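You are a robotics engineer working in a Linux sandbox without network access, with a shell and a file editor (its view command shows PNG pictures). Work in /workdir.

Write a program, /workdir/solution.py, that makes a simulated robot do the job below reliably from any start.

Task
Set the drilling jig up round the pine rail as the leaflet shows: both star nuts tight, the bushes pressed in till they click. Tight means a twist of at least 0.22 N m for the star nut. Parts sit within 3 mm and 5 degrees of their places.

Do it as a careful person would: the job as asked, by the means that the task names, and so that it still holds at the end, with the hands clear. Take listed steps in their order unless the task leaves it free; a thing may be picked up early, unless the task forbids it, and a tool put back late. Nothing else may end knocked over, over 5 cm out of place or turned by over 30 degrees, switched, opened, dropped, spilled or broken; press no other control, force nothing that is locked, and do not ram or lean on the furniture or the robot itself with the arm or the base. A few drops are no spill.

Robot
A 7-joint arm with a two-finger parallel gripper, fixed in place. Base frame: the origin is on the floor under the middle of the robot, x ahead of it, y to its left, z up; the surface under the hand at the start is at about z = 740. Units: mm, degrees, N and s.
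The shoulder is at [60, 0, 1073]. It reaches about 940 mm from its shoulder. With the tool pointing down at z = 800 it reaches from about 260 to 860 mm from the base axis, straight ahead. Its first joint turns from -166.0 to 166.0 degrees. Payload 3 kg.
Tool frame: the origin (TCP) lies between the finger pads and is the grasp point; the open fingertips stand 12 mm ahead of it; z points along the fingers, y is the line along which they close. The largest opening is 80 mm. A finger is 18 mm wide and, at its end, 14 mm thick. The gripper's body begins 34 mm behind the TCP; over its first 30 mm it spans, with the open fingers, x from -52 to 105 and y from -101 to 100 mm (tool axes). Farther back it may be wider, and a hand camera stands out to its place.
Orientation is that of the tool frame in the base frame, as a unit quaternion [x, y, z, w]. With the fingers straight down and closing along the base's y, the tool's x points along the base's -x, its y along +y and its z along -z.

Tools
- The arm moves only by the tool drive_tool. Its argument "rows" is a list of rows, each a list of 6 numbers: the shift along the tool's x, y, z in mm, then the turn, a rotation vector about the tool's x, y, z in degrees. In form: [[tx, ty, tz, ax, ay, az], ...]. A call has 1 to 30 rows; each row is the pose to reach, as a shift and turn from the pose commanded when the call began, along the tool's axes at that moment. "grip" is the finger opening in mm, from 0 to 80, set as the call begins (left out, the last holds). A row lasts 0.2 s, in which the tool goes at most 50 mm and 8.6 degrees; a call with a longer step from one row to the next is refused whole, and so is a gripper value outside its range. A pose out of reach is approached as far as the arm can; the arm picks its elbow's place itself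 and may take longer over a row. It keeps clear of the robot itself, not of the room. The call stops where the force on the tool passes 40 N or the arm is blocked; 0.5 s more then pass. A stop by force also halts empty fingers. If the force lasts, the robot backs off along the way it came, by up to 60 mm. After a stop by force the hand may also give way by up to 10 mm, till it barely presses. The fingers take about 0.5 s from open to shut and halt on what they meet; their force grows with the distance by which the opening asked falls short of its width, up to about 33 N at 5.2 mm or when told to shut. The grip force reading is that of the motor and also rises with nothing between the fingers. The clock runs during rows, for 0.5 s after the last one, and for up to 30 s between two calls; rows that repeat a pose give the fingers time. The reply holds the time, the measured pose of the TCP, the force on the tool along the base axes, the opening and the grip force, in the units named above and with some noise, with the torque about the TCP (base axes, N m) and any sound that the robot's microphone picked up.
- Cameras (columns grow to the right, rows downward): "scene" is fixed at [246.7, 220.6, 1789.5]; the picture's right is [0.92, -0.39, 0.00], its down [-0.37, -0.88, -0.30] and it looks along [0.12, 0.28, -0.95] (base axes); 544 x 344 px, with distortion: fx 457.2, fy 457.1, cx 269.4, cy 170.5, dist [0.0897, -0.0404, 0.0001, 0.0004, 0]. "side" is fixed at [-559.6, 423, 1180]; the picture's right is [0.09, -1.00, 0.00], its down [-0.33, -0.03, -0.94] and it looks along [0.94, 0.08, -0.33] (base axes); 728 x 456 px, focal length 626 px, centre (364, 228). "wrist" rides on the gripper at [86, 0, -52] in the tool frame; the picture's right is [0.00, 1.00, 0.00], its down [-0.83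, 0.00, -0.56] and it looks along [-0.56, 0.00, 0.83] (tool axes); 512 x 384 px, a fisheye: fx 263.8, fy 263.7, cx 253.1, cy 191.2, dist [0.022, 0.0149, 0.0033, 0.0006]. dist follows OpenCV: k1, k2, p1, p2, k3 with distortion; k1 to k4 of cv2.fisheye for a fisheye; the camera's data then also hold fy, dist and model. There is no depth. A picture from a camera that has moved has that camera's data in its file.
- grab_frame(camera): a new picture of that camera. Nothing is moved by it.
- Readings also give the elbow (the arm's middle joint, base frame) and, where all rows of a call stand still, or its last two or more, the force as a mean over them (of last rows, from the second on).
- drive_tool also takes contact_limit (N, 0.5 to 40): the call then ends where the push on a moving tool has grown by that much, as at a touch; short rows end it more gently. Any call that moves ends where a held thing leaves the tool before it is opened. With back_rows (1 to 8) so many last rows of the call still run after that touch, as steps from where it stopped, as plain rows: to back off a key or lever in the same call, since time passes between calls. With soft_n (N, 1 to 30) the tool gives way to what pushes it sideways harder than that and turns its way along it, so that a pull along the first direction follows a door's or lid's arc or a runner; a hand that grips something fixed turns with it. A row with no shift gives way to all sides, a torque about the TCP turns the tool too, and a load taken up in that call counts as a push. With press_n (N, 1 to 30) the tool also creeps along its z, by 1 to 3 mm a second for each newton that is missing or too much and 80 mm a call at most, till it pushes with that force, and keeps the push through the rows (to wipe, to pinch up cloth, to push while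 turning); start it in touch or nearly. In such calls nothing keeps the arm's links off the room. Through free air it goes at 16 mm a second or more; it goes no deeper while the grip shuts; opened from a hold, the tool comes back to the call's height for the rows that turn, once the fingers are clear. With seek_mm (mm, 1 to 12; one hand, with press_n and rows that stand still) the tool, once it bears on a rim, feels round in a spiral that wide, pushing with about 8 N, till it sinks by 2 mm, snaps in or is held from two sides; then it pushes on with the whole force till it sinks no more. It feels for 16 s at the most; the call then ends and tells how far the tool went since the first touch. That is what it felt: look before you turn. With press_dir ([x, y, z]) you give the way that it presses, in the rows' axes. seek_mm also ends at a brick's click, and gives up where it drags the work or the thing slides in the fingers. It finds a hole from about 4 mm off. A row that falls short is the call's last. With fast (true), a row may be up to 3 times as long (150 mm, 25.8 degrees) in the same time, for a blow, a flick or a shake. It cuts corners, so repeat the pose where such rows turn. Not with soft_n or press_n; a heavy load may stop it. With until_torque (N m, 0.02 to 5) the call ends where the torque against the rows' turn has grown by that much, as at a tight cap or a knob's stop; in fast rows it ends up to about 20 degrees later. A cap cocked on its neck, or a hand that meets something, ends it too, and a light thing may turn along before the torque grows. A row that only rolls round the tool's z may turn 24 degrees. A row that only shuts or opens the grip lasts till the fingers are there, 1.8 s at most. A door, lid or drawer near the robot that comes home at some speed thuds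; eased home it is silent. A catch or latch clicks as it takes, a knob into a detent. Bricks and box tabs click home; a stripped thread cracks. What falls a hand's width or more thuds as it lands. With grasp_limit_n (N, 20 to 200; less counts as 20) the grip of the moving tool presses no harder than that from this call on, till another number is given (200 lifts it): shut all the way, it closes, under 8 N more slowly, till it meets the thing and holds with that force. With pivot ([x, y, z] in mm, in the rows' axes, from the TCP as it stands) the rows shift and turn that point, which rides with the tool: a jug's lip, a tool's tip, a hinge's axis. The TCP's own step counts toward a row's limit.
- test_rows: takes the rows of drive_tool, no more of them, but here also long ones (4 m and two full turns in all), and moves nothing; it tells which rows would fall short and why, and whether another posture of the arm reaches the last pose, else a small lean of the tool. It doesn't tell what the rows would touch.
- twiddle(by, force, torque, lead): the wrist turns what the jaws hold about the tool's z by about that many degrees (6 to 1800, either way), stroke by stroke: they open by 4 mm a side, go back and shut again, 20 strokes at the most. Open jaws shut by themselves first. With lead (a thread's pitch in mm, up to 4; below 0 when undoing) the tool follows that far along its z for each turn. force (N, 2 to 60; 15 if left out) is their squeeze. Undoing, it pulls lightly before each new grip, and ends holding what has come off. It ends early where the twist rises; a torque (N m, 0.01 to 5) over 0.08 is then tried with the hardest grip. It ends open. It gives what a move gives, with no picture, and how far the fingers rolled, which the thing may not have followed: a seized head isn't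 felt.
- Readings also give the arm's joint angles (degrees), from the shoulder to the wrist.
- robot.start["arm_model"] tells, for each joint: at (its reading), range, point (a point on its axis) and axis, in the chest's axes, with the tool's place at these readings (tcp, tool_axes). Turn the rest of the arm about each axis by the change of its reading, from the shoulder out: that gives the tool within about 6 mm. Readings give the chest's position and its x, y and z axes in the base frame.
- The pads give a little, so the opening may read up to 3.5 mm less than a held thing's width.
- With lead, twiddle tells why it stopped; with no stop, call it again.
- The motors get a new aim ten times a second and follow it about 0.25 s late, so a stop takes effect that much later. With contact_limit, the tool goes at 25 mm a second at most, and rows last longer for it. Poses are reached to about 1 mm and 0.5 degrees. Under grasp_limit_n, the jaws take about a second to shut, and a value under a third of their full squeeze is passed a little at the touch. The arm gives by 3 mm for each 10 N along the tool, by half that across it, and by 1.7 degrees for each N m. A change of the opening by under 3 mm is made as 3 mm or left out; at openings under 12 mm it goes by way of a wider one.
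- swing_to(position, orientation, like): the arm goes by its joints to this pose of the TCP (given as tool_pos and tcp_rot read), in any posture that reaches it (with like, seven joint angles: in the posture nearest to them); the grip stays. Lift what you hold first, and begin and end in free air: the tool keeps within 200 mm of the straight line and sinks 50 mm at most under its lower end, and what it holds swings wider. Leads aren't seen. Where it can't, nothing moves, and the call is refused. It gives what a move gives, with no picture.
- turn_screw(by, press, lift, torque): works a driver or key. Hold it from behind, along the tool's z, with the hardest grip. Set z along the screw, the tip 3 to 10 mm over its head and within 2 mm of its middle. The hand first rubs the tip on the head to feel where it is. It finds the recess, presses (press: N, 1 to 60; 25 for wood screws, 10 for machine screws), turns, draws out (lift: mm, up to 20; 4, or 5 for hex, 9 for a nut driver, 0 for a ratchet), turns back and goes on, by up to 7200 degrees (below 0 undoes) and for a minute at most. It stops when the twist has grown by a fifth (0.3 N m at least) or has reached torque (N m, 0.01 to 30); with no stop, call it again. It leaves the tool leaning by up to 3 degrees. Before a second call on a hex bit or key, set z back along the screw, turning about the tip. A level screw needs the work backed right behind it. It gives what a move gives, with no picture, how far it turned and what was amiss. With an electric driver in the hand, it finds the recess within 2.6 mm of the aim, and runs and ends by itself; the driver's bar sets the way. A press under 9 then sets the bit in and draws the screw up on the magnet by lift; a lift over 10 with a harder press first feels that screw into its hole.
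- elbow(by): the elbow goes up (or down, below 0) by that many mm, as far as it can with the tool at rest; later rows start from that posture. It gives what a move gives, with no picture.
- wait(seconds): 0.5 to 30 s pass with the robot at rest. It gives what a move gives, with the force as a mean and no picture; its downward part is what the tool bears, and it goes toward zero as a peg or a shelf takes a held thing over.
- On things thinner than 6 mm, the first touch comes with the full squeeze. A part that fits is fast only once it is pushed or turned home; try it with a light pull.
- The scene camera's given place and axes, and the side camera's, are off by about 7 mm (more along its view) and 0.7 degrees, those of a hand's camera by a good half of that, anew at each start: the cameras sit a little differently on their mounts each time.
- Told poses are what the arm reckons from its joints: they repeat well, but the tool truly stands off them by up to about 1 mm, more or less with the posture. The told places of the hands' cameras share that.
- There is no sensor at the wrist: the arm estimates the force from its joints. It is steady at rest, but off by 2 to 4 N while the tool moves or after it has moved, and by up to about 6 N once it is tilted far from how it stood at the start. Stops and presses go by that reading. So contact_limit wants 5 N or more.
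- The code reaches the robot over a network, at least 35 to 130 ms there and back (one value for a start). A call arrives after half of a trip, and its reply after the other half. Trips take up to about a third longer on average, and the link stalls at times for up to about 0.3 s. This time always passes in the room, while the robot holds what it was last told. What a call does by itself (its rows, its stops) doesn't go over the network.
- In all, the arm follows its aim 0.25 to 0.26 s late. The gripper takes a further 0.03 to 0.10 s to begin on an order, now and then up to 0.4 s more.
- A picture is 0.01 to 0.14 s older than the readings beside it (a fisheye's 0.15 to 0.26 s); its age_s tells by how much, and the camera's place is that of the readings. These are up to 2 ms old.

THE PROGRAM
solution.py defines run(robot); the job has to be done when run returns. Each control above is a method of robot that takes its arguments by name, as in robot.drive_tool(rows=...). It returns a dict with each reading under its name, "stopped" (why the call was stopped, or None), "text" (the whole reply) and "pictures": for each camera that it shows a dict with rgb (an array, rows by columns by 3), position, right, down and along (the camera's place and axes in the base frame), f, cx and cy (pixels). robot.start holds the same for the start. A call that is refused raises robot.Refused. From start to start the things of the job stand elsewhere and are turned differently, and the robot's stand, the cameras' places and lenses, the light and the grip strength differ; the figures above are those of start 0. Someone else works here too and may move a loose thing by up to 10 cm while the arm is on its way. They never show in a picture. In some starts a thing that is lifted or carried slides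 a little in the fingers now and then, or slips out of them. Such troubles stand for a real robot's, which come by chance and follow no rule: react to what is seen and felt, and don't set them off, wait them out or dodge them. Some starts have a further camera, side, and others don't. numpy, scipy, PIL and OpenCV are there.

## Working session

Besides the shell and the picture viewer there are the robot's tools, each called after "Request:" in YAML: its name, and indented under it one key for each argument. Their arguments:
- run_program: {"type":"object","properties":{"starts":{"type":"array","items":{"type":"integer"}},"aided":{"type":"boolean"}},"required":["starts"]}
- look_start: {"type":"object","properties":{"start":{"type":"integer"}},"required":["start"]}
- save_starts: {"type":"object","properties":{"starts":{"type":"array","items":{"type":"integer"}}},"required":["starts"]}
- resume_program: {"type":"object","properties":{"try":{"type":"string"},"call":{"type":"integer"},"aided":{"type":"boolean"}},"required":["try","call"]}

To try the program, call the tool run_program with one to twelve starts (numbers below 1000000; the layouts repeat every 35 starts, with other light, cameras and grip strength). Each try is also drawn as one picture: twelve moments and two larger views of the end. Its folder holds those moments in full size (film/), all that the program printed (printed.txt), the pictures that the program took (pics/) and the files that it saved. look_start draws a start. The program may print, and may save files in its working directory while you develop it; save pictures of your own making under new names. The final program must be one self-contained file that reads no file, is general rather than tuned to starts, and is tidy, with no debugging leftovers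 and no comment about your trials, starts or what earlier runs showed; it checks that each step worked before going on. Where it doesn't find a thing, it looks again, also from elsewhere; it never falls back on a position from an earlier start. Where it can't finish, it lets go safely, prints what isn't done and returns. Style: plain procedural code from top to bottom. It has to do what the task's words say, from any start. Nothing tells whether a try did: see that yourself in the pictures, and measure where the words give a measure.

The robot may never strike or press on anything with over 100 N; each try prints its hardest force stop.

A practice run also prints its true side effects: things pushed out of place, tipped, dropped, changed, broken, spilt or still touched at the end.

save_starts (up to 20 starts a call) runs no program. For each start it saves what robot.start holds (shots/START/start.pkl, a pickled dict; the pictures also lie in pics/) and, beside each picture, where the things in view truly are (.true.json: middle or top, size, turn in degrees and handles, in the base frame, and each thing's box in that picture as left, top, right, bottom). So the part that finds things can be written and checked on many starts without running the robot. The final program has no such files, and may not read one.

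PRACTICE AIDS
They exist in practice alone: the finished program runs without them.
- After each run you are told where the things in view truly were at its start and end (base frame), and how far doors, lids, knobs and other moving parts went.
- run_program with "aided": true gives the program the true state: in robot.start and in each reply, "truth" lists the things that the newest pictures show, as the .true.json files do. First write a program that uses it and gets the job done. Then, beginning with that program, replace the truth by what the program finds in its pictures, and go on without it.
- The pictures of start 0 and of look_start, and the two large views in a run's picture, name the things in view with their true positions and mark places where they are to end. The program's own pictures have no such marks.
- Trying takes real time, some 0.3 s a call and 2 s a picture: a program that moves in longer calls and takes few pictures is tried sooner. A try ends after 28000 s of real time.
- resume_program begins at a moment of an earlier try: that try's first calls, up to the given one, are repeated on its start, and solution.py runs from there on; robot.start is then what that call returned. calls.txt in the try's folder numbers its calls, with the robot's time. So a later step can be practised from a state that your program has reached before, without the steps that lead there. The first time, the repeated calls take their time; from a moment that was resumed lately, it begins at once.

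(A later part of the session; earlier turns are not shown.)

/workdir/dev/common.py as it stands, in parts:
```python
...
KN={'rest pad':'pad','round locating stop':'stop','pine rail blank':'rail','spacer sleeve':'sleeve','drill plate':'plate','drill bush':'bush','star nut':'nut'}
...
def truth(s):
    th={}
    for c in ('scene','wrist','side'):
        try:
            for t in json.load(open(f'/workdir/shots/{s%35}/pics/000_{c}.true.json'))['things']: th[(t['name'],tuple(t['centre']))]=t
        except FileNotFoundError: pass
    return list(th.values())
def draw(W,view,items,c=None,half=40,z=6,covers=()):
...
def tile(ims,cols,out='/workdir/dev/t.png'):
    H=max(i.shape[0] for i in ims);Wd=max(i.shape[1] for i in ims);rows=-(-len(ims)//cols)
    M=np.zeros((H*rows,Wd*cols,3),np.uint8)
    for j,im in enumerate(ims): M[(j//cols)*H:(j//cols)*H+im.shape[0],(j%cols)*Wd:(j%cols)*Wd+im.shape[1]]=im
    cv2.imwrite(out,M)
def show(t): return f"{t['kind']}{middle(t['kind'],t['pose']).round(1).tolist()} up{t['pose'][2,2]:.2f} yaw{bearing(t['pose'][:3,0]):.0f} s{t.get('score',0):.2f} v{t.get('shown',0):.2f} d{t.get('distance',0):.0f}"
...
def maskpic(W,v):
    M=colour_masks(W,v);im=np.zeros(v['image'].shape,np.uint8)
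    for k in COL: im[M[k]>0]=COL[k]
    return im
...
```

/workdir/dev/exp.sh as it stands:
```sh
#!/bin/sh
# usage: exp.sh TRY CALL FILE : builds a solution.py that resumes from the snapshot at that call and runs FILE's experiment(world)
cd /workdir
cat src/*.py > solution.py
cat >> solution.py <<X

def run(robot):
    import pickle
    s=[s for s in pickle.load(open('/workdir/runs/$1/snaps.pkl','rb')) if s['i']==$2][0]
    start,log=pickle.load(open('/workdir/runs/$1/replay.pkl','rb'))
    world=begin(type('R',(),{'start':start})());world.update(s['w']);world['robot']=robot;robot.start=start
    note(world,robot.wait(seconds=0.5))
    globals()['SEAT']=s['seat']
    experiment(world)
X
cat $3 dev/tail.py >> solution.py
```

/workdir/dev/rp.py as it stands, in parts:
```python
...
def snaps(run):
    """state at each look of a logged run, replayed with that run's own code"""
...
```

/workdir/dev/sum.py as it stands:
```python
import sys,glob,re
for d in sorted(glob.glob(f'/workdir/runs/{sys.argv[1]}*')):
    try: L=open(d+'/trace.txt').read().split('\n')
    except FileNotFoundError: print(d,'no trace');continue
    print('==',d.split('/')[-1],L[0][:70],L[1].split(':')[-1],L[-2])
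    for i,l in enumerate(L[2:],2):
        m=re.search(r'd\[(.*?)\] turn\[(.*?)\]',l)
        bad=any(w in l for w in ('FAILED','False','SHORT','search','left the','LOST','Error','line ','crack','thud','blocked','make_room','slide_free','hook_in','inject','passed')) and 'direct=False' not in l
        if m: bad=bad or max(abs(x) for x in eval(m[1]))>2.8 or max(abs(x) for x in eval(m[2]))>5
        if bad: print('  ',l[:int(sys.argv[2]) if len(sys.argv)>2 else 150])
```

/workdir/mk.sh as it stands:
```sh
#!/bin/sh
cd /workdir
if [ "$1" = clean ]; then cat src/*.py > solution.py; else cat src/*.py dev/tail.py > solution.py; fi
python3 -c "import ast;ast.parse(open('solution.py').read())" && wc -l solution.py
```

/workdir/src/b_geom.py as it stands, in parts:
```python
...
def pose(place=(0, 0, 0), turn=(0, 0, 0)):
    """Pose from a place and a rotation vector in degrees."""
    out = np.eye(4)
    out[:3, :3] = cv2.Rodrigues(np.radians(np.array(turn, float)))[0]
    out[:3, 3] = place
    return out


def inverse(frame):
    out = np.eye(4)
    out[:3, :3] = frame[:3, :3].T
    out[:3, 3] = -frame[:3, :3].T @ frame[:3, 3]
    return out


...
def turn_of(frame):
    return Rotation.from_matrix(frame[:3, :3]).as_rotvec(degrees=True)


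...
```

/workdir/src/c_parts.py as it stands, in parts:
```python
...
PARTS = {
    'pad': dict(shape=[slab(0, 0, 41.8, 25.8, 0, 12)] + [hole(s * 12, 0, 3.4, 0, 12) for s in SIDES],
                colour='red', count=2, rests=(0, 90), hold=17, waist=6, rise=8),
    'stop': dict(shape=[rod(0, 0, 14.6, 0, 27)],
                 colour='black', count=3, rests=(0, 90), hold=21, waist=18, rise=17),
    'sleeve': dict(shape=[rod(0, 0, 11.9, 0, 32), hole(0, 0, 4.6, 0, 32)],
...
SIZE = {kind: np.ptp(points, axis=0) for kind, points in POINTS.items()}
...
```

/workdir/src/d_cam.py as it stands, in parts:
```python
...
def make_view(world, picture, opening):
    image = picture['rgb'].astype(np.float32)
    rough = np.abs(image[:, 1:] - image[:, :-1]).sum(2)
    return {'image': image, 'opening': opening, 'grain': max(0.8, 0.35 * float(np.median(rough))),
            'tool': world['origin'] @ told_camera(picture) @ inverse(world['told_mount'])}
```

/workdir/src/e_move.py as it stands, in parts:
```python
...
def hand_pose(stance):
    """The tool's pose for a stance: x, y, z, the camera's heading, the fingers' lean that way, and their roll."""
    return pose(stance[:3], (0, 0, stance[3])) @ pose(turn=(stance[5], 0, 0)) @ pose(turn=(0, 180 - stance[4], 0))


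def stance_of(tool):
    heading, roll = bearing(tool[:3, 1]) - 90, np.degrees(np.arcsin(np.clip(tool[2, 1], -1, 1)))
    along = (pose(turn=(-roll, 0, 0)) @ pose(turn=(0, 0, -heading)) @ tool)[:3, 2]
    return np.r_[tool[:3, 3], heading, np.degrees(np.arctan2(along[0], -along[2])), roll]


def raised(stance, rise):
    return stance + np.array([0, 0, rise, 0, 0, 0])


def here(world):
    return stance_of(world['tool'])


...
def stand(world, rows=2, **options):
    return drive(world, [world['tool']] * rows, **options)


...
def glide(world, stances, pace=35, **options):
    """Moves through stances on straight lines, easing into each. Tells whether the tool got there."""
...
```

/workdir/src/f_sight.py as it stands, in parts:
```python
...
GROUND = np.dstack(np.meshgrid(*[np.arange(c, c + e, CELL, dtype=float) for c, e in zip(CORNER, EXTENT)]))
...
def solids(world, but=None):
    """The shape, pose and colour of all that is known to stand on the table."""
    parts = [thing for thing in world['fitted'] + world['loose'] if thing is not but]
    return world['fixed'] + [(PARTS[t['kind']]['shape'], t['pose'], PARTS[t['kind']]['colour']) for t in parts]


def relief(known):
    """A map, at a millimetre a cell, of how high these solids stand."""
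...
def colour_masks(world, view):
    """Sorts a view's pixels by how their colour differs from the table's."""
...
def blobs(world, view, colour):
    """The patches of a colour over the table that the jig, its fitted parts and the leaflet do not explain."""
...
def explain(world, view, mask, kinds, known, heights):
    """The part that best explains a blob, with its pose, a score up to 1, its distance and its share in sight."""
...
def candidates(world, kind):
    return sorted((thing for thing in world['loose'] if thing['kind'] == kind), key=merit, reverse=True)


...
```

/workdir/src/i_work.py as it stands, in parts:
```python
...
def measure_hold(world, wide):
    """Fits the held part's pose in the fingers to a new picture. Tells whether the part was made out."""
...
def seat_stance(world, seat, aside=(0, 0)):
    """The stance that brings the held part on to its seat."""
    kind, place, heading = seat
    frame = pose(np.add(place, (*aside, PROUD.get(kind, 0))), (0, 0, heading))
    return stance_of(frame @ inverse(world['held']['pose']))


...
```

Request:
run_program:
  starts: [21,5,3,6,7,9,10,11]

```text
start 21: the program ran to its end; ended at 835 s after 318 calls; force stops 0; side effects: none; picture: runs/022_start21/film.png
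truly, at the start (base frame, mm): rest pad middle [370.0, 285.0, 746.0], turned -39.0 degrees; rest pad middle [279.0, 714.0, 746.0], turned 96.0 degrees; round locating stop middle [595.0, 139.0, 753.0], turned 58.0 degrees; round locating stop middle [707.0, 106.0, 753.0], turned -9.0 degrees; round locating stop middle [365.0, 362.0, 753.0], turned 148.0 degrees; pine rail blank middle [390.0, 763.0, 750.0], turned 143.0 degrees; spacer sleeve middle [337.0, 588.0, 756.0], turned -70.0 degrees; spacer sleeve middle [315.0, 529.0, 756.0], turned 166.0 degrees; drill plate middle [566.0, 502.0, 759.0], turned -45.0 degrees; drill bush middle [448.0, 272.0, 751.0], turned 155.0 degrees; drill bush middle [785.0, 233.0, 751.0], turned 0.0 degrees; star nut middle [518.0, 132.0, 754.0], turned 72.0 degrees; star nut middle [620.0, 75.0, 754.0], turned 147.0 degrees
truly, at the end (base frame, mm): rest pad middle [435.0, 459.0, 762.0], turned -45.0 degrees; rest pad middle [522.0, 371.0, 762.0], turned -44.0 degrees; round locating stop middle [550.0, 399.0, 769.0], turned 56.0 degrees; round locating stop middle [452.0, 388.0, 769.0], turned 65.0 degrees; round locating stop middle [462.0, 486.0, 769.0], turned 101.0 degrees; pine rail blank middle [480.0, 416.0, 778.0], turned 135.0 degrees; spacer sleeve middle [559.0, 335.0, 772.0], turned -70.0 degrees; spacer sleeve middle [399.0, 495.0, 772.0], turned 166.0 degrees; drill plate middle [479.0, 415.0, 793.0], turned -45.0 degrees; drill bush middle [430.0, 465.0, 801.0], turned -115.0 degrees; drill bush middle [528.0, 366.0, 801.0], turned -90.0 degrees; star nut middle [399.0, 495.0, 812.0], turned -59.0 degrees; star nut middle [559.0, 335.0, 812.0], turned 123.0 degrees; jig leaflet middle [647.0, 744.0, 873.0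], turned -43.0 degrees
The jig is set up.

start 5: the program ran to its end; ended at 829 s after 311 calls; force stops 0; side effects: none; picture: runs/022_start5/film.png
truly, at the start (base frame, mm): rest pad middle [508.0, 542.0, 746.0], turned 163.0 degrees; rest pad middle [322.0, 360.0, 746.0], turned 80.0 degrees; round locating stop middle [681.0, 119.0, 753.0], turned -174.0 degrees; round locating stop middle [909.0, 179.0, 753.0], turned 94.0 degrees; round locating stop middle [312.0, 245.0, 753.0], turned -151.0 degrees; pine rail blank middle [364.0, 629.0, 750.0], turned -158.0 degrees; spacer sleeve middle [244.0, 391.0, 756.0], turned 95.0 degrees; spacer sleeve middle [434.0, 443.0, 756.0], turned -113.0 degrees; drill plate middle [672.0, 396.0, 759.0], turned -45.0 degrees; drill bush middle [832.0, 191.0, 751.0], turned -126.0 degrees; drill bush middle [799.0, 39.0, 751.0], turned 98.0 degrees; star nut middle [478.0, 184.0, 754.0], turned -138.0 degrees; star nut middle [659.0, 33.0, 754.0], turned 178.0 degrees
truly, at the end (base frame, mm): rest pad middle [541.0, 353.0, 762.0], turned 135.0 degrees; rest pad middle [628.0, 265.0, 762.0], turned -45.0 degrees; round locating stop middle [568.0, 380.0, 769.0], turned -171.0 degrees; round locating stop middle [558.0, 282.0, 769.0], turned 106.0 degrees; round locating stop middle [656.0, 292.0, 769.0], turned 174.0 degrees; pine rail blank middle [585.0, 309.0, 778.0], turned -45.0 degrees; spacer sleeve middle [665.0, 229.0, 772.0], turned 34.0 degrees; spacer sleeve middle [505.0, 389.0, 772.0], turned -144.0 degrees; drill plate middle [585.0, 309.0, 793.0], turned -45.0 degrees; drill bush middle [535.0, 359.0, 801.0], turned -35.0 degrees; drill bush middle [634.0, 260.0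, 801.0], turned 52.0 degrees; star nut middle [505.0, 389.0, 812.0], turned -174.0 degrees; star nut middle [665.0, 229.0, 812.0], turned 123.0 degrees; jig leaflet middle [832.0, 478.0, 873.0], turned -56.0 degrees
The jig is set up.

start 3: the program ran to its end; ended at 960 s after 401 calls; force stops 2, the hardest at 40 N; side effects: none; picture: runs/022_start3/film.png
truly, at the start (base frame, mm): rest pad middle [540.0, 546.0, 746.0], turned -130.0 degrees; rest pad middle [407.0, 569.0, 746.0], turned 10.0 degrees; round locating stop middle [806.0, 2.0, 753.0], turned 178.0 degrees; round locating stop middle [733.0, -17.0, 753.0], turned 18.0 degrees; round locating stop middle [490.0, 628.0, 753.0], turned -153.0 degrees; pine rail blank middle [246.0, 381.0, 750.0], turned -177.0 degrees; spacer sleeve middle [622.0, 519.0, 756.0], turned 138.0 degrees; spacer sleeve middle [556.0, 597.0, 756.0], turned 73.0 degrees; drill plate middle [672.0, 396.0, 759.0], turned -45.0 degrees; drill bush middle [594.0, 69.0, 751.0], turned -11.0 degrees; drill bush middle [711.0, 119.0, 751.0], turned -27.0 degrees; star nut middle [768.0, 254.0, 754.0], turned -154.0 degrees; star nut middle [888.0, 285.0, 754.0], turned 31.0 degrees
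truly, at the end (base frame, mm): rest pad middle [628.0, 265.0, 762.0], turned 136.0 degrees; rest pad middle [541.0, 353.0, 762.0], turned -45.0 degrees; round locating stop middle [557.0, 282.0, 769.0], turned 179.0 degrees; round locating stop middle [568.0, 380.0, 769.0], turned 15.0 degrees; round locating stop middle [656.0, 292.0, 769.0], turned 170.0 degrees; pine rail blank middle [585.0, 309.0, 778.0], turned 135.0 degrees; spacer sleeve middle [504.0, 389.0, 772.0], turned 143.0 degrees; spacer sleeve middle [665.0, 229.0, 772.0], turned 12.0 degrees; drill plate middle [585.0, 309.0, 793.0], turned -45.0 degrees; drill bush middle [535.0, 359.0, 801.0], turned 79.0 degrees; drill bush middle [634.0, 260.0, 801.0], turned -132.0 degrees; star nut middle [505.0, 389.0, 812.0], turned 59.0 degrees; star nut middle [665.0, 229.0, 812.0], turned 3.0 degrees; jig leaflet middle [776.0, 608.0, 873.0], turned -48.0 degrees
The jig is set up.

start 6: the program ran to its end; ended at 825 s after 311 calls; force stops 0; side effects: none; picture: runs/022_start6/film.png
truly, at the start (base frame, mm): rest pad middle [412.0, 19.0, 746.0], turned 103.0 degrees; rest pad middle [431.0, -66.0, 746.0], turned 42.0 degrees; round locating stop middle [557.0, -393.0, 753.0], turned 170.0 degrees; round locating stop middle [446.0, -321.0, 753.0], turned -151.0 degrees; round locating stop middle [565.0, 197.0, 753.0], turned 172.0 degrees; pine rail blank middle [382.0, 178.0, 750.0], turned -102.0 degrees; spacer sleeve middle [704.0, 223.0, 756.0], turned 34.0 degrees; spacer sleeve middle [591.0, 389.0, 756.0], turned -65.0 degrees; drill plate middle [705.0, -45.0, 759.0], turned -90.0 degrees; drill bush middle [686.0, -394.0, 751.0], turned 11.0 degrees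; drill bush middle [534.0, -249.0, 751.0], turned -162.0 degrees; star nut middle [485.0, -378.0, 754.0], turned 167.0 degrees; star nut middle [720.0, -315.0, 754.0], turned 78.0 degrees
truly, at the end (base frame, mm): rest pad middle [582.0, 17.0, 762.0], turned 91.0 degrees; rest pad middle [582.0, -107.0, 762.0], turned 90.0 degrees; round locating stop middle [544.0, -45.0, 769.0], turned 170.0 degrees; round locating stop middle [621.0, 17.0, 769.0], turned -150.0 degrees; round locating stop middle [621.0, -107.0, 769.0], turned 170.0 degrees; pine rail blank middle [582.0, -45.0, 778.0], turned -90.0 degrees; spacer sleeve middle [582.0, 68.0, 772.0], turned 34.0 degrees; spacer sleeve middle [582.0, -158.0, 772.0], turned -125.0 degrees; drill plate middle [582.0, -45.0, 793.0], turned -90.0 degrees; drill bush middle [582.0, -115.0, 801.0], turned -95.0 degrees; drill bush middle [582.0, 25.0, 801.0], turned -86.0 degrees; star nut middle [582.0, -158.0, 812.0], turned 139.0 degrees; star nut middle [582.0, 68.0, 812.0], turned 21.0 degrees; jig leaflet middle [887.0, -95.0, 873.0], turned -81.0 degrees
The jig is set up.

start 7: the program ran to its end; ended at 789 s after 316 calls; force stops 0; side effects: none; picture: runs/022_start7/film.png
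truly, at the start (base frame, mm): rest pad middle [272.0, 364.0, 746.0], turned 6.0 degrees; rest pad middle [297.0, 747.0, 746.0], turned -85.0 degrees; round locating stop middle [307.0, 409.0, 753.0], turned 44.0 degrees; round locating stop middle [632.0, 522.0, 753.0], turned 111.0 degrees; round locating stop middle [165.0, 546.0, 753.0], turned 51.0 degrees; pine rail blank middle [62.0, 731.0, 750.0], turned 42.0 degrees; spacer sleeve middle [224.0, 772.0, 756.0], turned 107.0 degrees; spacer sleeve middle [84.0, 549.0, 756.0], turned 158.0 degrees; drill plate middle [460.0, 608.0, 759.0], turned -45.0 degrees; drill bush middle [499.0, 331.0, 751.0], turned 136.0 degrees; drill bush middle [587.0, 450.0, 751.0], turned -104.0 degrees; star nut middle [619.0, 270.0, 754.0], turned 27.0 degrees; star nut middle [531.0, 424.0, 754.0], turned -115.0 degrees
truly, at the end (base frame, mm): rest pad middle [329.0, 565.0, 762.0], turned -45.0 degrees; rest pad middle [416.0, 477.0, 762.0], turned 135.0 degrees; round locating stop middle [356.0, 592.0, 769.0], turned 43.0 degrees; round locating stop middle [345.0, 494.0, 769.0], turned 111.0 degrees; round locating stop middle [444.0, 505.0, 769.0], turned -11.0 degrees; pine rail blank middle [372.0, 521.0, 778.0], turned 135.0 degrees; spacer sleeve middle [452.0, 441.0, 772.0], turned 32.0 degrees; spacer sleeve middle [292.0, 601.0, 772.0], turned 82.0 degrees; drill plate middle [373.0, 522.0, 793.0], turned -45.0 degrees; drill bush middle [323.0, 571.0, 801.0], turned -149.0 degrees; drill bush middle [422.0, 472.0, 801.0], turned 151.0 degrees; star nut middle [453.0, 441.0, 812.0], turned -55.0 degrees; star nut middle [293.0, 601.0, 812.0], turned 126.0 degrees; jig leaflet middle [639.0, 750.0, 873.0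], turned -41.0 degrees
The jig is set up.

start 9: the program ran to its end; ended at 871 s after 335 calls; force stops 0; side effects: none; picture: runs/022_start9/film.png
truly, at the start (base frame, mm): rest pad middle [440.0, 713.0, 746.0], turned -36.0 degrees; rest pad middle [571.0, 613.0, 746.0], turned 35.0 degrees; round locating stop middle [590.0, 9.0, 753.0], turned -76.0 degrees; round locating stop middle [477.0, 147.0, 753.0], turned -87.0 degrees; round locating stop middle [350.0, 267.0, 753.0], turned 51.0 degrees; pine rail blank middle [159.0, 522.0, 750.0], turned 105.0 degrees; spacer sleeve middle [426.0, 611.0, 756.0], turned -148.0 degrees; spacer sleeve middle [315.0, 696.0, 756.0], turned 26.0 degrees; drill plate middle [566.0, 502.0, 759.0], turned -45.0 degrees; drill bush middle [634.0, 552.0, 751.0], turned -32.0 degrees; drill bush middle [719.0, 362.0, 751.0], turned 37.0 degrees; star nut middle [407.0, 234.0, 754.0], turned -149.0 degrees; star nut middle [683.0, 123.0, 754.0], turned 89.0 degrees
truly, at the end (base frame, mm): rest pad middle [522.0, 371.0, 762.0], turned -45.0 degrees; rest pad middle [435.0, 459.0, 762.0], turned -45.0 degrees; round locating stop middle [452.0, 388.0, 769.0], turned -76.0 degrees; round locating stop middle [550.0, 399.0, 769.0], turned -87.0 degrees; round locating stop middle [462.0, 486.0, 769.0], turned 34.0 degrees; pine rail blank middle [479.0, 415.0, 778.0], turned 135.0 degrees; spacer sleeve middle [398.0, 495.0, 772.0], turned -148.0 degrees; spacer sleeve middle [558.0, 335.0, 772.0], turned 26.0 degrees; drill plate middle [478.0, 415.0, 793.0], turned -45.0 degrees; drill bush middle [528.0, 366.0, 801.0], turned -136.0 degrees; drill bush middle [429.0, 465.0, 801.0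], turned 87.0 degrees; star nut middle [399.0, 495.0, 812.0], turned 66.0 degrees; star nut middle [559.0, 335.0, 812.0], turned 67.0 degrees; jig leaflet middle [664.0, 736.0, 873.0], turned -47.0 degrees
The jig is set up.

start 10: the program ran to its end; ended at 833 s after 324 calls; force stops 0; side effects: none; picture: runs/022_start10/film.png
truly, at the start (base frame, mm): rest pad middle [443.0, 330.0, 746.0], turned 58.0 degrees; rest pad middle [357.0, 534.0, 746.0], turned 112.0 degrees; round locating stop middle [631.0, 23.0, 753.0], turned 109.0 degrees; round locating stop middle [457.0, 181.0, 753.0], turned 116.0 degrees; round locating stop middle [502.0, 623.0, 753.0], turned -22.0 degrees; pine rail blank middle [203.0, 545.0, 750.0], turned -49.0 degrees; spacer sleeve middle [436.0, 743.0, 756.0], turned 127.0 degrees; spacer sleeve middle [434.0, 612.0, 756.0], turned 75.0 degrees; drill plate middle [636.0, 502.0, 759.0], turned -45.0 degrees; drill bush middle [442.0, 243.0, 751.0], turned 122.0 degrees; drill bush middle [751.0, 386.0, 751.0], turned 86.0 degrees; star nut middle [531.0, 246.0, 754.0], turned -22.0 degrees; star nut middle [659.0, 232.0, 754.0], turned 35.0 degrees
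truly, at the end (base frame, mm): rest pad middle [593.0, 371.0, 762.0], turned -44.0 degrees; rest pad middle [505.0, 459.0, 762.0], turned 135.0 degrees; round locating stop middle [522.0, 388.0, 769.0], turned 109.0 degrees; round locating stop middle [533.0, 486.0, 769.0], turned 116.0 degrees; round locating stop middle [620.0, 399.0, 769.0], turned -23.0 degrees; pine rail blank middle [551.0, 415.0, 778.0], turned -45.0 degrees; spacer sleeve middle [629.0, 335.0, 772.0], turned 118.0 degrees; spacer sleeve middle [470.0, 495.0, 772.0], turned 75.0 degrees; drill plate middle [550.0, 415.0, 793.0], turned -45.0 degrees; drill bush middle [500.0, 465.0, 801.0], turned -147.0 degrees; drill bush middle [599.0, 366.0, 801.0], turned -34.0 degrees; star nut middle [469.0, 495.0, 812.0], turned -113.0 degrees; star nut middle [629.0, 335.0, 812.0], turned 7.0 degrees; jig leaflet middle [815.0, 625.0, 873.0], turned -48.0 degrees
The jig is set up.

start 11: the program ran to its end; ended at 803 s after 309 calls; force stops 0; side effects: none; picture: runs/022_start11/film.png
truly, at the start (base frame, mm): rest pad middle [773.0, 263.0, 746.0], turned -29.0 degrees; rest pad middle [604.0, 343.0, 746.0], turned 79.0 degrees; round locating stop middle [425.0, -229.0, 753.0], turned -8.0 degrees; round locating stop middle [528.0, -259.0, 753.0], turned 47.0 degrees; round locating stop middle [764.0, 176.0, 753.0], turned -22.0 degrees; pine rail blank middle [409.0, 189.0, 750.0], turned 70.0 degrees; spacer sleeve middle [664.0, 310.0, 756.0], turned -138.0 degrees; spacer sleeve middle [590.0, 232.0, 756.0], turned -97.0 degrees; drill plate middle [705.0, 5.0, 759.0], turned -90.0 degrees; drill bush middle [477.0, -28.0, 751.0], turned 58.0 degrees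; drill bush middle [759.0, -129.0, 751.0], turned 69.0 degrees; star nut middle [510.0, -181.0, 754.0], turned -29.0 degrees; star nut middle [675.0, -205.0, 754.0], turned -123.0 degrees
truly, at the end (base frame, mm): rest pad middle [582.0, 66.0, 762.0], turned -90.0 degrees; rest pad middle [582.0, -57.0, 762.0], turned 90.0 degrees; round locating stop middle [544.0, 5.0, 769.0], turned -12.0 degrees; round locating stop middle [620.0, 67.0, 769.0], turned 48.0 degrees; round locating stop middle [620.0, -57.0, 769.0], turned -65.0 degrees; pine rail blank middle [583.0, 4.0, 778.0], turned 90.0 degrees; spacer sleeve middle [582.0, -108.0, 772.0], turned -138.0 degrees; spacer sleeve middle [582.0, 118.0, 772.0], turned -148.0 degrees; drill plate middle [582.0, 5.0, 793.0], turned -90.0 degrees; drill bush middle [582.0, 75.0, 801.0], turned 147.0 degrees; drill bush middle [582.0, -65.0, 801.0], turned -113.0 degrees; star nut middle [582.0, 118.0, 812.0], turned -98.0 degrees; star nut middle [582.0, -108.0, 812.0], turned -158.0 degrees; jig leaflet middle [947.0, -6.0, 873.0], turned -90.0 degrees
The stop has slipped out of the fingers.
The jig is set up.
```

```bash
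cd /workdir && python3 dev/sum.py 022 170
```

```text
== 022_start10 [28 41s] calibrate: share 0.93 mount [85.8, 4.6, -46.3] z0 739.6  [34.0, 243.0] -3 cpu 32
   [35 67s] pick_up: pad[-15.4, -135.8, 6.0] up1.00 yaw-167 s0.96 FAILED
   [37 72s] search: pad[-220.1, -51.4, 6.0] up1.00 yaw67 s0.98; pad[-99.0, -95.9, 6.0] up1.00 yaw-165 s0.99
   [177 314s] hook_in: [-0.2, -0.7, 8.7, 0.0, 0.1, 0.3] F[0.6, 0.4, -0.4] None
== 022_start11 [25 38s] calibrate: share 0.93 mount [86.4, 2.7, -53.0] z0 739.9  [9.0, 272.0] 0 cpu 31
   [100]   drive_tool stopped in row 4: the held thing left the tool; the commanded pose is now the measured one 
   [102 171s] pick_up: stop[234.8, -156.9, 13.5] up1.00 yaw0 s0.93 FAILED
   [104 173s] search: stop[233.9, -156.6, 13.5] up1.00 yaw-0 s0.93
   [162 271s] hook_in: [-0.3, 0.8, 8.5, 0.0, -0.2, 0.1] F[-2.5, -0.8, 0.5] None
== 022_start21 [25 39s] calibrate: share 0.93 mount [84.0, 0.0, -57.5] z0 740.1  [-111.0, 257.0] 2 cpu 31
   [71 130s] pick_up: stop[-43.8, -118.3, 13.5] up1.00 yaw-0 s0.98 FAILED
   [73 132s] search: stop[380.3, -57.1, 13.5] up1.00 yaw-0 s0.96; stop[278.3, -113.7, 13.5] up1.00 yaw-0 s0.95; stop[-100.8, -110.2, 13.5] up1.00 yaw-0 s0.98
   [149 259s] make_room: False
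   [155 274s] slide_free: True [-294.1, 145.3, 91.7, -248.4, 20.0, 0.1]
   [167 296s] hook_in: [0.1, -0.2, 9.0, 0.0, -0.4, -0.0] F[-1.4, -0.4, -0.3] None
== 022_start3 [26 39s] calibrate: share 0.94 mount [84.4, -1.0, -58.7] z0 739.9  [-82.0, 254.0] -3 cpu 31
   [175 301s] hook_in: [0.7, 0.5, 9.1, -0.0, -0.2, 0.2] F[-1.1, 0.9, -0.2] None
   [178 304s] measure_hold: True d[0.4, -0.3, -6.1] turn[-0.0, -10.0, 0.3] open 44.5
   [178 304s] insert: False off [0.4, 1.2, 25.5, -0.3, 10.0, 0.1]
   [195 341s] hook_in: [-0.6, 0.4, 10.3, 0.0, 0.3, -0.2] F[1.2, 0.5, 1.8] None
   [198 344s] measure_hold: True d[-0.5, -0.1, -3.8] turn[-0.0, -6.2, 0.2] open 44.5
   [200 349s] hook_in: [-0.1, -0.1, 9.1, -0.2, 0.5, 0.1] F[-1.6, -2.4, 2.8] None
   [203 352s] measure_hold: True d[0.6, -0.1, -3.6] turn[-0.0, -6.2, 0.1] open 44.9
   [203 352s] insert: False off [1.0, 1.5, 25.1, 0.3, 5.7, -0.0]
   [220 389s] hook_in: [0.2, 1.0, 12.3, 0.4, -1.0, -0.1] F[-1.1, 0.6, 5.6] None
   [223 392s] measure_hold: True d[0.9, 0.0, 3.1] turn[0.0, 6.0, 0.0] open 44.5
   [225 397s] hook_in: [-0.7, 0.2, 12.1, -0.0, -0.5, -0.0] F[-3.0, -0.6, 7.4] None
   [228 400s] measure_hold: True d[3.8, -0.0, 3.0] turn[0.2, 5.2, 0.2] open 44.5
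   [230 405s] hook_in: [0.4, 0.1, 9.3, 0.2, 0.0, -0.1] F[-0.8, 1.2, -1.3] None
   [367]   drive_tool stopped in row 2: the force on the tool passed its limit at 40 N (the readings are from af snap
   [397]   drive_tool stopped in row 2: the force on the tool passed its limit at 40 N (the readings are from af snap
== 022_start5 [26 40s] calibrate: share 0.91 mount [80.3, 2.3, -44.5] z0 740.8  [39.0, 201.0] -11 cpu 31
   [166 300s] hook_in: [-0.3, -0.2, 9.4, 0.1, 0.0, -0.4] F[0.9, -0.5, -1.8] None
== 022_start6 [25 39s] calibrate: share 0.92 mount [85.7, -3.3, -51.9] z0 740.1  [65.0, 212.0] 8 cpu 29
   [53 99s] measure_hold: True d[-0.1, -0.0, 3.8] turn[0.0, 0.7, -0.0] open 24.8
   [121 207s] measure_hold: True d[-0.7, 0.0, 5.0] turn[-0.1, 1.3, -0.0] open 23.0
   [121 207s] insert: False off [0.7, 1.0, 58.6, -360.0, -1.0, -0.2]
   [149 258s] measure_hold: True d[2.1, 0.1, -0.8] turn[-0.0, -7.4, -0.0] open 23.0
   [167 296s] hook_in: [-0.8, -0.4, 9.2, 0.1, 0.2, 0.1] F[1.4, 0.1, -0.8] None
== 022_start7 [27 40s] calibrate: share 0.94 mount [89.3, 1.9, -58.6] z0 741.4  [35.0, 257.0] 4 cpu 29
   [168 272s] hook_in: [-0.3, 0.2, 9.0, 0.1, 0.1, 0.4] F[0.9, -1.4, -1.2] None
== 022_start9 [25 42s] calibrate: share 0.93 mount [82.6, -2.8, -53.8] z0 740.0  [-97.0, 267.0] -2 cpu 31
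   [175 314s] hook_in: [-0.2, 0.1, 9.6, -0.0, -0.1, 0.5] F[-0.8, 0.3, 0.8] None
```

```bash
cd /workdir && cat > dev/q9.py <<'E'
exec(open('/workdir/dev/rp.py').read())
np.set_printoptions(suppress=True,linewidth=200)
S,log=snaps('runs/022_start3')
W=S[-1]['w']
def pr(a,b):
  for i in range(a,b):
    n,k,r=log[i-1]
    if 'tool_pos' not in r or n=='grab_frame': print(i,n);continue
    T=pose(r['tool_pos']);T[:3,:3]=Rotation.from_quat(r['tcp_rot']).as_matrix();T=W['origin']@T
    print(i,n,len(k.get('rows',[])),k.get('contact_limit'),stance_of(T).round(1),(W['origin'][:3,:3]@r['ft_force']).round(1),(W['origin'][:3,:3]@r['torque']).round(2),r['gripper_width'],(r['stopped'] or '')[:40],r.get('heard') or '')
pr(173,179);pr(194,204);pr(219,234);pr(358,369)
print([ (t['kind'],t['pose'][:3,3].round(1)) for t in W['fitted']])
E
python3 dev/q9.py
```

```text
173 grab_frame
174 drive_tool 3 None [  32.     0.1   69.8 -180.3   -3.1   -0.2] [-1.2  0.8  2. ] [ 0.03  0.19 -0.03] 44.9  
175 drive_tool 16 20 [  32.9    1.1   54.2 -180.1   -3.     0.4] [-1.4 -0.1 -0.2] [-0.05 -0.12 -0.1 ] 44.5  
176 drive_tool 6 6 [  33.1    0.8   52.2 -180.1   -3.2    0.3] [-1.6 -1.3  0.7] [ 0.03 -0.24 -0.11] 44.5 stopped in row 3: the force on the tool  
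177 drive_tool 5 None [  32.2    1.3   70.2 -180.1   -2.8    0.2] [ 0.4 -0.8 -1.3] [ 0.04  0.   -0.32] 44.5  
178 grab_frame
194 drive_tool 3 None [  32.9    0.1   69.5 -180.     0.6   -0.2] [-1.  -0.3 -0.6] [ 0.23  0.01 -0.03] 44.5  
195 drive_tool 16 20 [  31.5    0.8   54.9 -179.8    0.5   -0.3] [0.5 1.2 1.8] [-0.02  0.33 -0.12] 44.5  
196 drive_tool 6 6 [  31.7    0.6   49.7 -179.8    0.4   -0.1] [-1.3  0.2  1.5] [ 0.14  0.07 -0.12] 44.5 stopped in row 4: the force on the tool  
197 drive_tool 6 None [  32.     0.1   69.4 -179.9   -0.2    0.2] [-0.3  0.4 -2.7] [-0.    0.01 -0.15] 44.5  
198 grab_frame
199 drive_tool 3 None [  32.6    0.9   69.6 -179.5   -6.2   -0.3] [-0.6 -1.2 -0.9] [ 0.13 -0.11 -0.03] 44.5  
200 drive_tool 16 20 [  32.7    1.1   53.4 -179.8   -5.6   -0.1] [ 0.6 -2.8  2.8] [ 0.07  0.25 -0.19] 44.5  
201 drive_tool 6 6 [  32.8    1.3   49.2 -179.7   -5.8   -0. ] [-0.6 -1.7  2.1] [0.13 0.09 0.07] 44.9 stopped in row 4: the force on the tool  
202 drive_tool 6 None [  32.6    1.6   69.2 -179.2   -6.5   -0.2] [-1.3 -0.3 -0.7] [ 0.02 -0.11 -0.17] 44.9  
203 grab_frame
219 drive_tool 3 None [  31.     0.5   70.8 -179.9   -0.     0.1] [-0.9  1.1 -1. ] [ 0.01 -0.13  0.01] 44.5  
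220 drive_tool 16 20 [  31.8    1.4   57.8 -179.4   -1.    -0. ] [-1.2 -0.4  5.6] [ 0.06 -0.29 -0.01] 44.5  
221 drive_tool 7 6 [  31.8    1.3   57.8 -179.4   -0.3   -0.1] [0.1 0.  0.6] [-0.    0.14 -0.15] 44.5 stopped in row 2: the force on the tool  
222 drive_tool 5 None [  32.1    0.6   70.6 -179.9    0.2    0.2] [-0.1 -1.  -0.9] [ 0.16 -0.06 -0.25] 44.5  
223 grab_frame
224 drive_tool 3 None [  32.8    1.5   69.7 -179.7    6.2   -0. ] [-1.1  0.2 -1.2] [ 0.03 -0.13 -0.15] 44.5  
225 drive_tool 16 20 [  31.7    1.4   57.4 -179.8    5.6    0.1] [-1.7 -2.6  7.4] [ 0.09 -0.37 -0.04] 44.5  
226 drive_tool 7 6 [  31.5    1.3   57.4 -179.8    5.7    0.3] [-2.  -0.9  2.5] [ 0.12 -0.26 -0.05] 44.5 stopped in row 3: the force on the tool  
227 drive_tool 5 None [  32.2    1.2   70.4 -179.8    6.8    0.1] [-0.9  0.7 -1.7] [ 0.13 -0.14 -0.19] 44.5  
228 grab_frame
229 drive_tool 3 None [  28.4   -0.1   70.5 -180.    11.2    0.2] [-1.1  0.6 -0.9] [ 0.18 -0.03 -0.14] 44.5  
230 drive_tool 16 20 [  28.7   -0.2   55.3 -179.3   11.3    0.2] [-1.4  0.3 -1.3] [ 0.09 -0.08 -0.02] 44.5  
231 drive_tool 6 6 [  28.1   -0.2   46.3 -179.7   11.5    0.3] [-0.2 -0.6  3.1] [ 0.22  0.26 -0.08] 44.5  
232 drive_tool 3 None [  28.1   -0.2   44.2 -179.7   10.8    0.1] [-1.  -0.1 -0.9] [ 0.18 -0.02 -0.1 ] 54.6  
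233 drive_tool 7 None [  28.1   -0.1  104.6 -179.7   10.8    0.1] [-0.7  0.1 -1.8] [ 0.19  0.11 -0.34] 54.6  
358 drive_tool 4 None [ -69.7   -0.1  104.1 -179.9   -0.     0.1] [-1.4 -0.   0.6] [ 0.09 -0.1  -0.06] 0.0  
359 drive_tool 10 6 [ -70.2    0.4   85.5 -180.4   -0.     0.1] [-0.3 -0.4  0.6] [ 0.08  0.04 -0.06] 0.0 stopped in row 9: the force on the tool  
360 drive_tool 2 None [ -70.2    0.4   85.4 -180.4   -0.     0.1] [-0.5 -1.6  4.3] [ 0.05  0.05 -0.05] 0.0  
361 drive_tool 2 None [ -70.2    0.5   85.3 -180.4   -0.2    0.1] [-0.8 -3.5  8.7] [-0.01  0.06 -0.06] 0.0  
362 drive_tool 2 None [ -70.2    0.5   85.3 -180.4   -0.2    0.1] [-0.9 -5.3 13.2] [-0.08  0.08 -0.06] 0.0  
363 drive_tool 2 None [ -70.2    0.5   85.2 -180.4   -0.2    0.1] [-1.3 -7.1 17.6] [-0.11  0.07 -0.05] 0.0  
364 drive_tool 2 None [ -70.2    0.5   85.2 -180.4   -0.2    0.1] [-1.2 -8.1 20. ] [-0.11  0.08 -0.05] 0.0  
365 drive_tool 2 None [ -70.2    0.5   85.2 -180.4   -0.2    0.1] [-1.2 -8.9 21.9] [-0.15  0.08 -0.07] 0.0  
366 drive_tool 2 None [ -70.2    0.5   85.1 -180.4   -0.1    0.2] [-1.2 -9.8 24.2] [-0.18  0.08 -0.06] 0.0  
367 drive_tool 2 None [ -70.1    1.    84.4 -180.4   -0.1    0.2] [-0.3 -0.1  0.8] [ 0.01 -0.03 -0.11] 0.0 stopped in row 2: the force on the tool  snap
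368 drive_tool 6 None [ -70.2   -0.4  123.7 -179.9   -0.     0.1] [-0.4 -0.6 -0.8] [-0.04  0.1  -0.18] 0.0  
[('pad', array([-61.9,  -0.5,  16.4])), ('pad', array([62.3, -0.1, 16.7])), ('stop', array([-61.7,  37.7,  16.9])), ('stop', array([61.9, 37.9, 17. ])), ('stop', array([  0.1, -38.7,  17.1])), ('sleeve', array([-113.1,   -0.1,   16. ])), ('sleeve', array([113.9,  -0.1,  16.5])), ('rail', array([-0.4, -0.2, 27.9])), ('plate', array([ 0.1,  0.7, 48.3])), ('nut', array([-112.9,   -0.4,   57.7])), ('nut', array([113. ,   0. ,  57.9])), ('bush', array([-70. ,   0.3,  49.5]))]
```

```bash
cd /workdir && cat > dev/e2.py <<'E'

def experiment(world):
    seat=SEAT
    measure_hold(world,True)
    stance = seat_stance(world, seat, np.mean(world['felt'][-3:],axis=0));print('felt',np.round(world['felt'],1).tolist(),stance.round(1))
    h0=world['held']['pose'].copy()
    def rep(tag):
        r=stand(world,3);F=world['origin'][:3,:3]@r['ft_force'];M=world['origin'][:3,:3]@r['torque']
        measure_hold(world,True);P=world['tool']@world['held']['pose']
        print(tag,(here(world)-stance).round(1),'F',F.round(1),'M',M.round(2),'g',r['gripper_force'],'rail',P[:3,3].round(1),(turn_of(P@inverse(pose(turn=(0,0,180))))).round(1))
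    glide(world,[raised(stance,25)],pace=6);rep('above')
    edge = pose((0, SIZE['rail'][1] / 2, 28))
    for aside, rise, roll in ((-3, 21, 10), (-3, 11, 10), (1.3, 11, 10), (2, 10.5, 0), (0, 9, 0),(0,6,0),(0,3,0),(0,0,0)):
        glide(world,[stance_of(pose((0, aside, rise)) @ edge @ pose(turn=(-roll, 0, 0)) @ inverse(edge) @ hand_pose(stance))],pace=4,contact_limit=20);rep((aside,rise,roll))
E
dev/exp.sh 022_start3 173 dev/e2.py
```

```text
(no output)
```

Request:
resume_program:
  try: "022_start3"
  call: 173

```text
start 3: the program ran to its end; ended at 322 s after 29 calls; force stops 0; side effects: jig rail is still touched; picture: runs/023_start3/film.png
truly, at the start (base frame, mm): rest pad middle [540.0, 546.0, 746.0], turned -130.0 degrees; rest pad middle [407.0, 569.0, 746.0], turned 10.0 degrees; round locating stop middle [806.0, 2.0, 753.0], turned 178.0 degrees; round locating stop middle [733.0, -17.0, 753.0], turned 18.0 degrees; round locating stop middle [490.0, 628.0, 753.0], turned -153.0 degrees; pine rail blank middle [246.0, 381.0, 750.0], turned -177.0 degrees; spacer sleeve middle [622.0, 519.0, 756.0], turned 138.0 degrees; spacer sleeve middle [556.0, 597.0, 756.0], turned 73.0 degrees; drill plate middle [672.0, 396.0, 759.0], turned -45.0 degrees; drill bush middle [594.0, 69.0, 751.0], turned -11.0 degrees; drill bush middle [711.0, 119.0, 751.0], turned -27.0 degrees; star nut middle [768.0, 254.0, 754.0], turned -154.0 degrees; star nut middle [888.0, 285.0, 754.0], turned 31.0 degrees
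truly, at the end (base frame, mm): rest pad middle [629.0, 265.0, 762.0], turned 136.0 degrees; rest pad middle [541.0, 353.0, 762.0], turned -45.0 degrees; round locating stop middle [557.0, 282.0, 769.0], turned 179.0 degrees; round locating stop middle [568.0, 380.0, 769.0], turned 18.0 degrees; round locating stop middle [656.0, 293.0, 770.0], turned 165.0 degrees; pine rail blank middle [580.0, 317.0, 791.0], turned 135.0 degrees; spacer sleeve middle [505.0, 389.0, 772.0], turned 143.0 degrees; spacer sleeve middle [665.0, 229.0, 772.0], turned 13.0 degrees; drill plate middle [672.0, 396.0, 759.0], turned -45.0 degrees; drill bush middle [594.0, 69.0, 751.0], turned -11.0 degrees; drill bush middle [711.0, 119.0, 751.0], turned -27.0 degrees; star nut middle [768.0, 254.0, 754.0], turned -154.0 degrees; star nut middle [888.0, 285.0, 754.0], turned 31.0 degrees; jig leaflet middle [776.0, 608.0, 873.0], turned -48.0 degrees
felt [[-0.2, -0.3], [-0.7, 0.1], [-0.2, -0.2], [-0.7, 0.3], [-0.4, 0.1], [-0.4, -0.1], [-0.1, 0.8]] [ 3.220e+01  5.000e-01  4.520e+01 -1.801e+02 -2.800e+00  1.000e-01]
above [ 1.   0.3 24.1 -0.2 -0.7 -0.1] F [ 2.3 -0.2 -0.1] M [0.04 0.08 0.02] g 31.3 rail [ 0.4  1.  55.9] [ 0.1  5.9 -0.5]
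(-3, 21, 10) [ 1.  -0.1 24.2 -0.  -0.2 10.2] F [ 5.2 -0.6 -1.6] M [-0.01 -0.08 -0.17] g 30.7 rail [ 0.2 -1.8 56.4] [-10.2   6.2  -0.9]
(-3, 11, 10) [ 0.8  0.9 16.   0.1  0.6 10. ] F [ 5.9 -1.   0.5] M [ 0.02  0.18 -0.01] g 31.0 rail [ 0.4 -0.7 48.8] [-10.    7.4  -1. ]
(1.3, 11, 10) [ 0.8  2.8 14.4  0.3  0.   9.9] F [ 6.7 -3.2  1.8] M [-0.06  0.16  0.05] g 31.5 rail [ 0.7  1.  46.9] [-9.9  7.  -0.7]
(2, 10.5, 0) [ 0.6  1.4  9.9 -0.8 -0.4  0.1] F [ 7.7 -3.3  1.2] M [-0.16  0.25 -0.15] g 30.9 rail [ 0.3  2.4 42.8] [-0.1  8.  -1.3]
(0, 9, 0) [ 0.6  1.1  8.9 -0.5  0.   0.1] F [ 7.9 -1.4  1. ] M [-0.08  0.01 -0.26] g 30.9 rail [-0.2  2.  42.3] [-0.   8.6 -1.1]
(0, 6, 0) [0.3 0.7 7.  0.1 0.2 0. ] F [9.3 0.2 0.9] M [-0.09  0.13 -0.27] g 31.2 rail [-0.8  1.5 40.7] [-0.1  9.2 -0.7]
(0, 3, 0) [ 0.5  0.7  6.4  0.2  0.2 -0.3] F [10.3 -0.2  8.1] M [-0.17  0.18 -0.24] g 30.9 rail [-0.8  1.4 40.3] [ 0.3  9.4 -0.6]
(0, 0, 0) [ 0.4  0.7  6.   0.2 -0.6 -0.3] F [ 9.  -2.4 19.4] M [-0.23  0.06 -0.06] g 30.7 rail [-0.8  1.4 40. ] [ 0.2  9.3 -0.6]
```

```bash
cd /workdir && ./mk.sh && cat > dev/q9.py <<'E'
exec(open('/workdir/dev/rp.py').read())
np.set_printoptions(suppress=True,linewidth=200)
S,log=snaps('runs/022_start3')
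ims=[]
for a,b in zip(S,S[1:]):
    if a['fn'][0]=='measure_hold' and a['w']['held']['kind']=='rail' and b['w']['held'] and a['i']<195:
        W,v=a['w'],a['view'];H=b['w']['held']['pose'];print(a['i'],H[:3,3].round(1))
        ims.append(draw(W,v,[(PARTS['rail']['shape'],v['tool']@H)],None,80,1))
tile(ims[:4],2)
E
python3 dev/q9.py
```

```text
1580 solution.py
170 [-31.7   0.2  17.6]
173 [-33.3   0.3  15.5]
189 [-31.4   0.1  16.2]
193 [-32.3   0.   16.7]
```

View /workdir/dev/t.png

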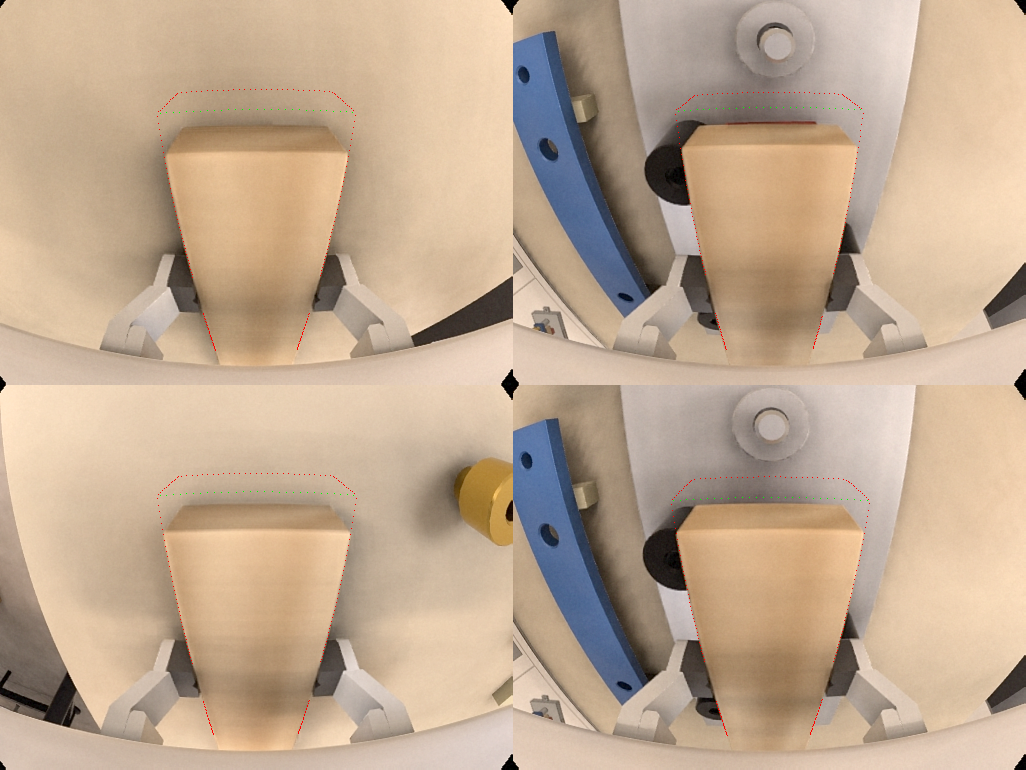

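```bash
cd /workdir && cat > dev/q9.py <<'E'
exec(open('/workdir/dev/rp.py').read())
import collections
C=collections.defaultdict(list)
for s in range(35):
    for t in truth(s):
        C[(t['name'],str(t.get('size')))].append(s)
for k in sorted(C): print(k,len(C[k]), sorted(set(C[k])) if k[0] in KN and len(set(C[k]))<30 else '')
E
python3 dev/q9.py | cut -c1-200 | grep -E "rail|pad|stop|sleeve|plate|bush|nut"
```

```text
('drill bush', '[24.0, 24.0, 23.0]') 70 
('drill plate', '[260.0, 40.0, 10.0]') 35 
('pine rail blank', '[200.0, 45.0, 20.0]') 35 
('rest pad', '[26.0, 42.0, 12.0]') 70 
('round locating stop', '[30.0, 30.0, 27.0]') 105 
('spacer sleeve', '[24.0, 24.0, 32.0]') 70 
('star nut', '[40.0, 36.0, 28.0]') 70 
('thumb nut', '[25.0, 25.0, 15.0]') 1 
```

```bash
cd /workdir && cat > dev/q9.py <<'E'
exec(open('/workdir/dev/rp.py').read())
np.set_printoptions(suppress=True,linewidth=200)
S,log=snaps('runs/022_start3')
ims=[]
W=next(s for s in S if 'take_stock' not in s['fn'])['w']
s=[s for s in S if s['fn'][0]=='look_from'][0];v=make_view(W,log[s['i']-1][2]['pictures']['wrist'],80)
t=candidates(W,'rail')[0];print(show(t))
ims+=[draw(W,v,[(PARTS['rail']['shape'],t['pose'])],None,80,1),maskpic(W,v)]
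for s in S:
    if s['fn'][0]=='pick_up' and s['seat'][0]=='rail' and s['i']<170:
        W,v=s['w'],s['view'];t=candidates(W,'rail')[0];print(s['i'],show(t))
        ims+=[draw(W,v,[(PARTS['rail']['shape'],t['pose'])],None,80,1),maskpic(W,v)]
tile(ims[:4],2)
E
python3 dev/q9.py
```

```text
rail[-282.2, -179.7, 10.0] up1.00 yaw47 s0.90 v1.00 d433
166 rail[-282.2, -179.7, 10.0] up1.00 yaw47 s0.90 v1.00 d433
```

View /workdir/dev/t.png

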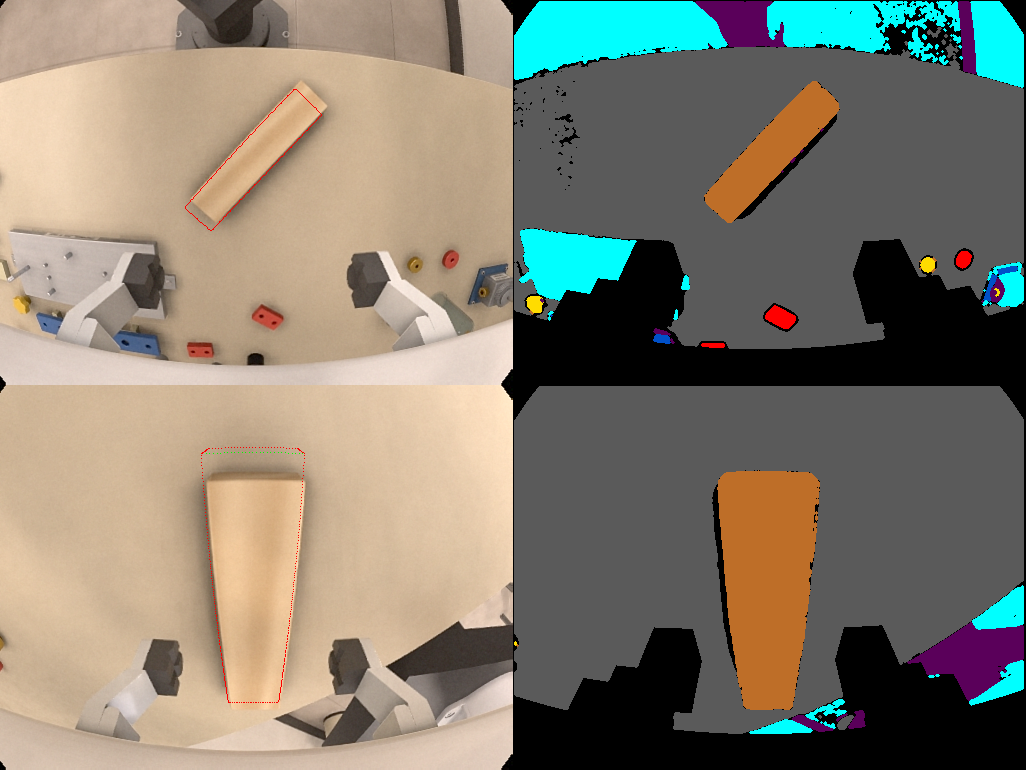

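```bash
cd /workdir && cat > dev/q9.py <<'E'
exec(open('/workdir/dev/rp.py').read())
np.set_printoptions(suppress=True,linewidth=200)
for run in sorted(glob.glob('runs/02[12]*')):
    S,log=snaps(run)
    W=next(s for s in S if 'take_stock' not in s['fn'])['w']
    print(run,'top',GROUND[W['top']>0].min(0),GROUND[W['top']>0].max(0))
S,log=snaps('runs/022_start3')
W=next(s for s in S if 'take_stock' not in s['fn'])['w']
s=[s for s in S if s['fn'][0]=='look_from'][0];v=make_view(W,log[s['i']-1][2]['pictures']['wrist'],80)
known=solids(dict(W,loose=[]));h=relief(known)
for m in blobs(W,v,'wood'):
    t=explain(dict(W,loose=[]),v,m,['rail'],known,h);print(m.sum(),colour_masks(W,v)['wood'].sum(),t and show(t))
E
python3 dev/q9.py
```

```text
runs/021_start1 top [-688. -316.] [432. 516.]
runs/021_start14 top [-688. -312.] [428. 516.]
runs/021_start15 top [-688. -312.] [428. 516.]
runs/021_start2 top [-688. -316.] [428. 516.]
runs/021_start21 top [-688. -316.] [428. 516.]
runs/021_start3 top [-332. -316.] [428. 516.]
runs/021_start5 top [-688. -316.] [428. 516.]
runs/021_start8 top [-688. -316.] [428. 516.]
runs/022_start10 top [-688. -312.] [428. 516.]
runs/022_start11 top [-688. -316.] [428. 516.]
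runs/022_start21 top [-688. -316.] [432. 516.]
runs/022_start3 top [-332. -316.] [428. 516.]
runs/022_start5 top [-688. -312.] [428. 516.]
runs/022_start6 top [-688. -312.] [428. 516.]
runs/022_start7 top [-688. -312.] [432. 516.]
runs/022_start9 top [-688. -316.] [424. 516.]
5492 6724 rail[-277.0, -176.7, 10.0] up1.00 yaw47 s0.82 v1.00 d326
```

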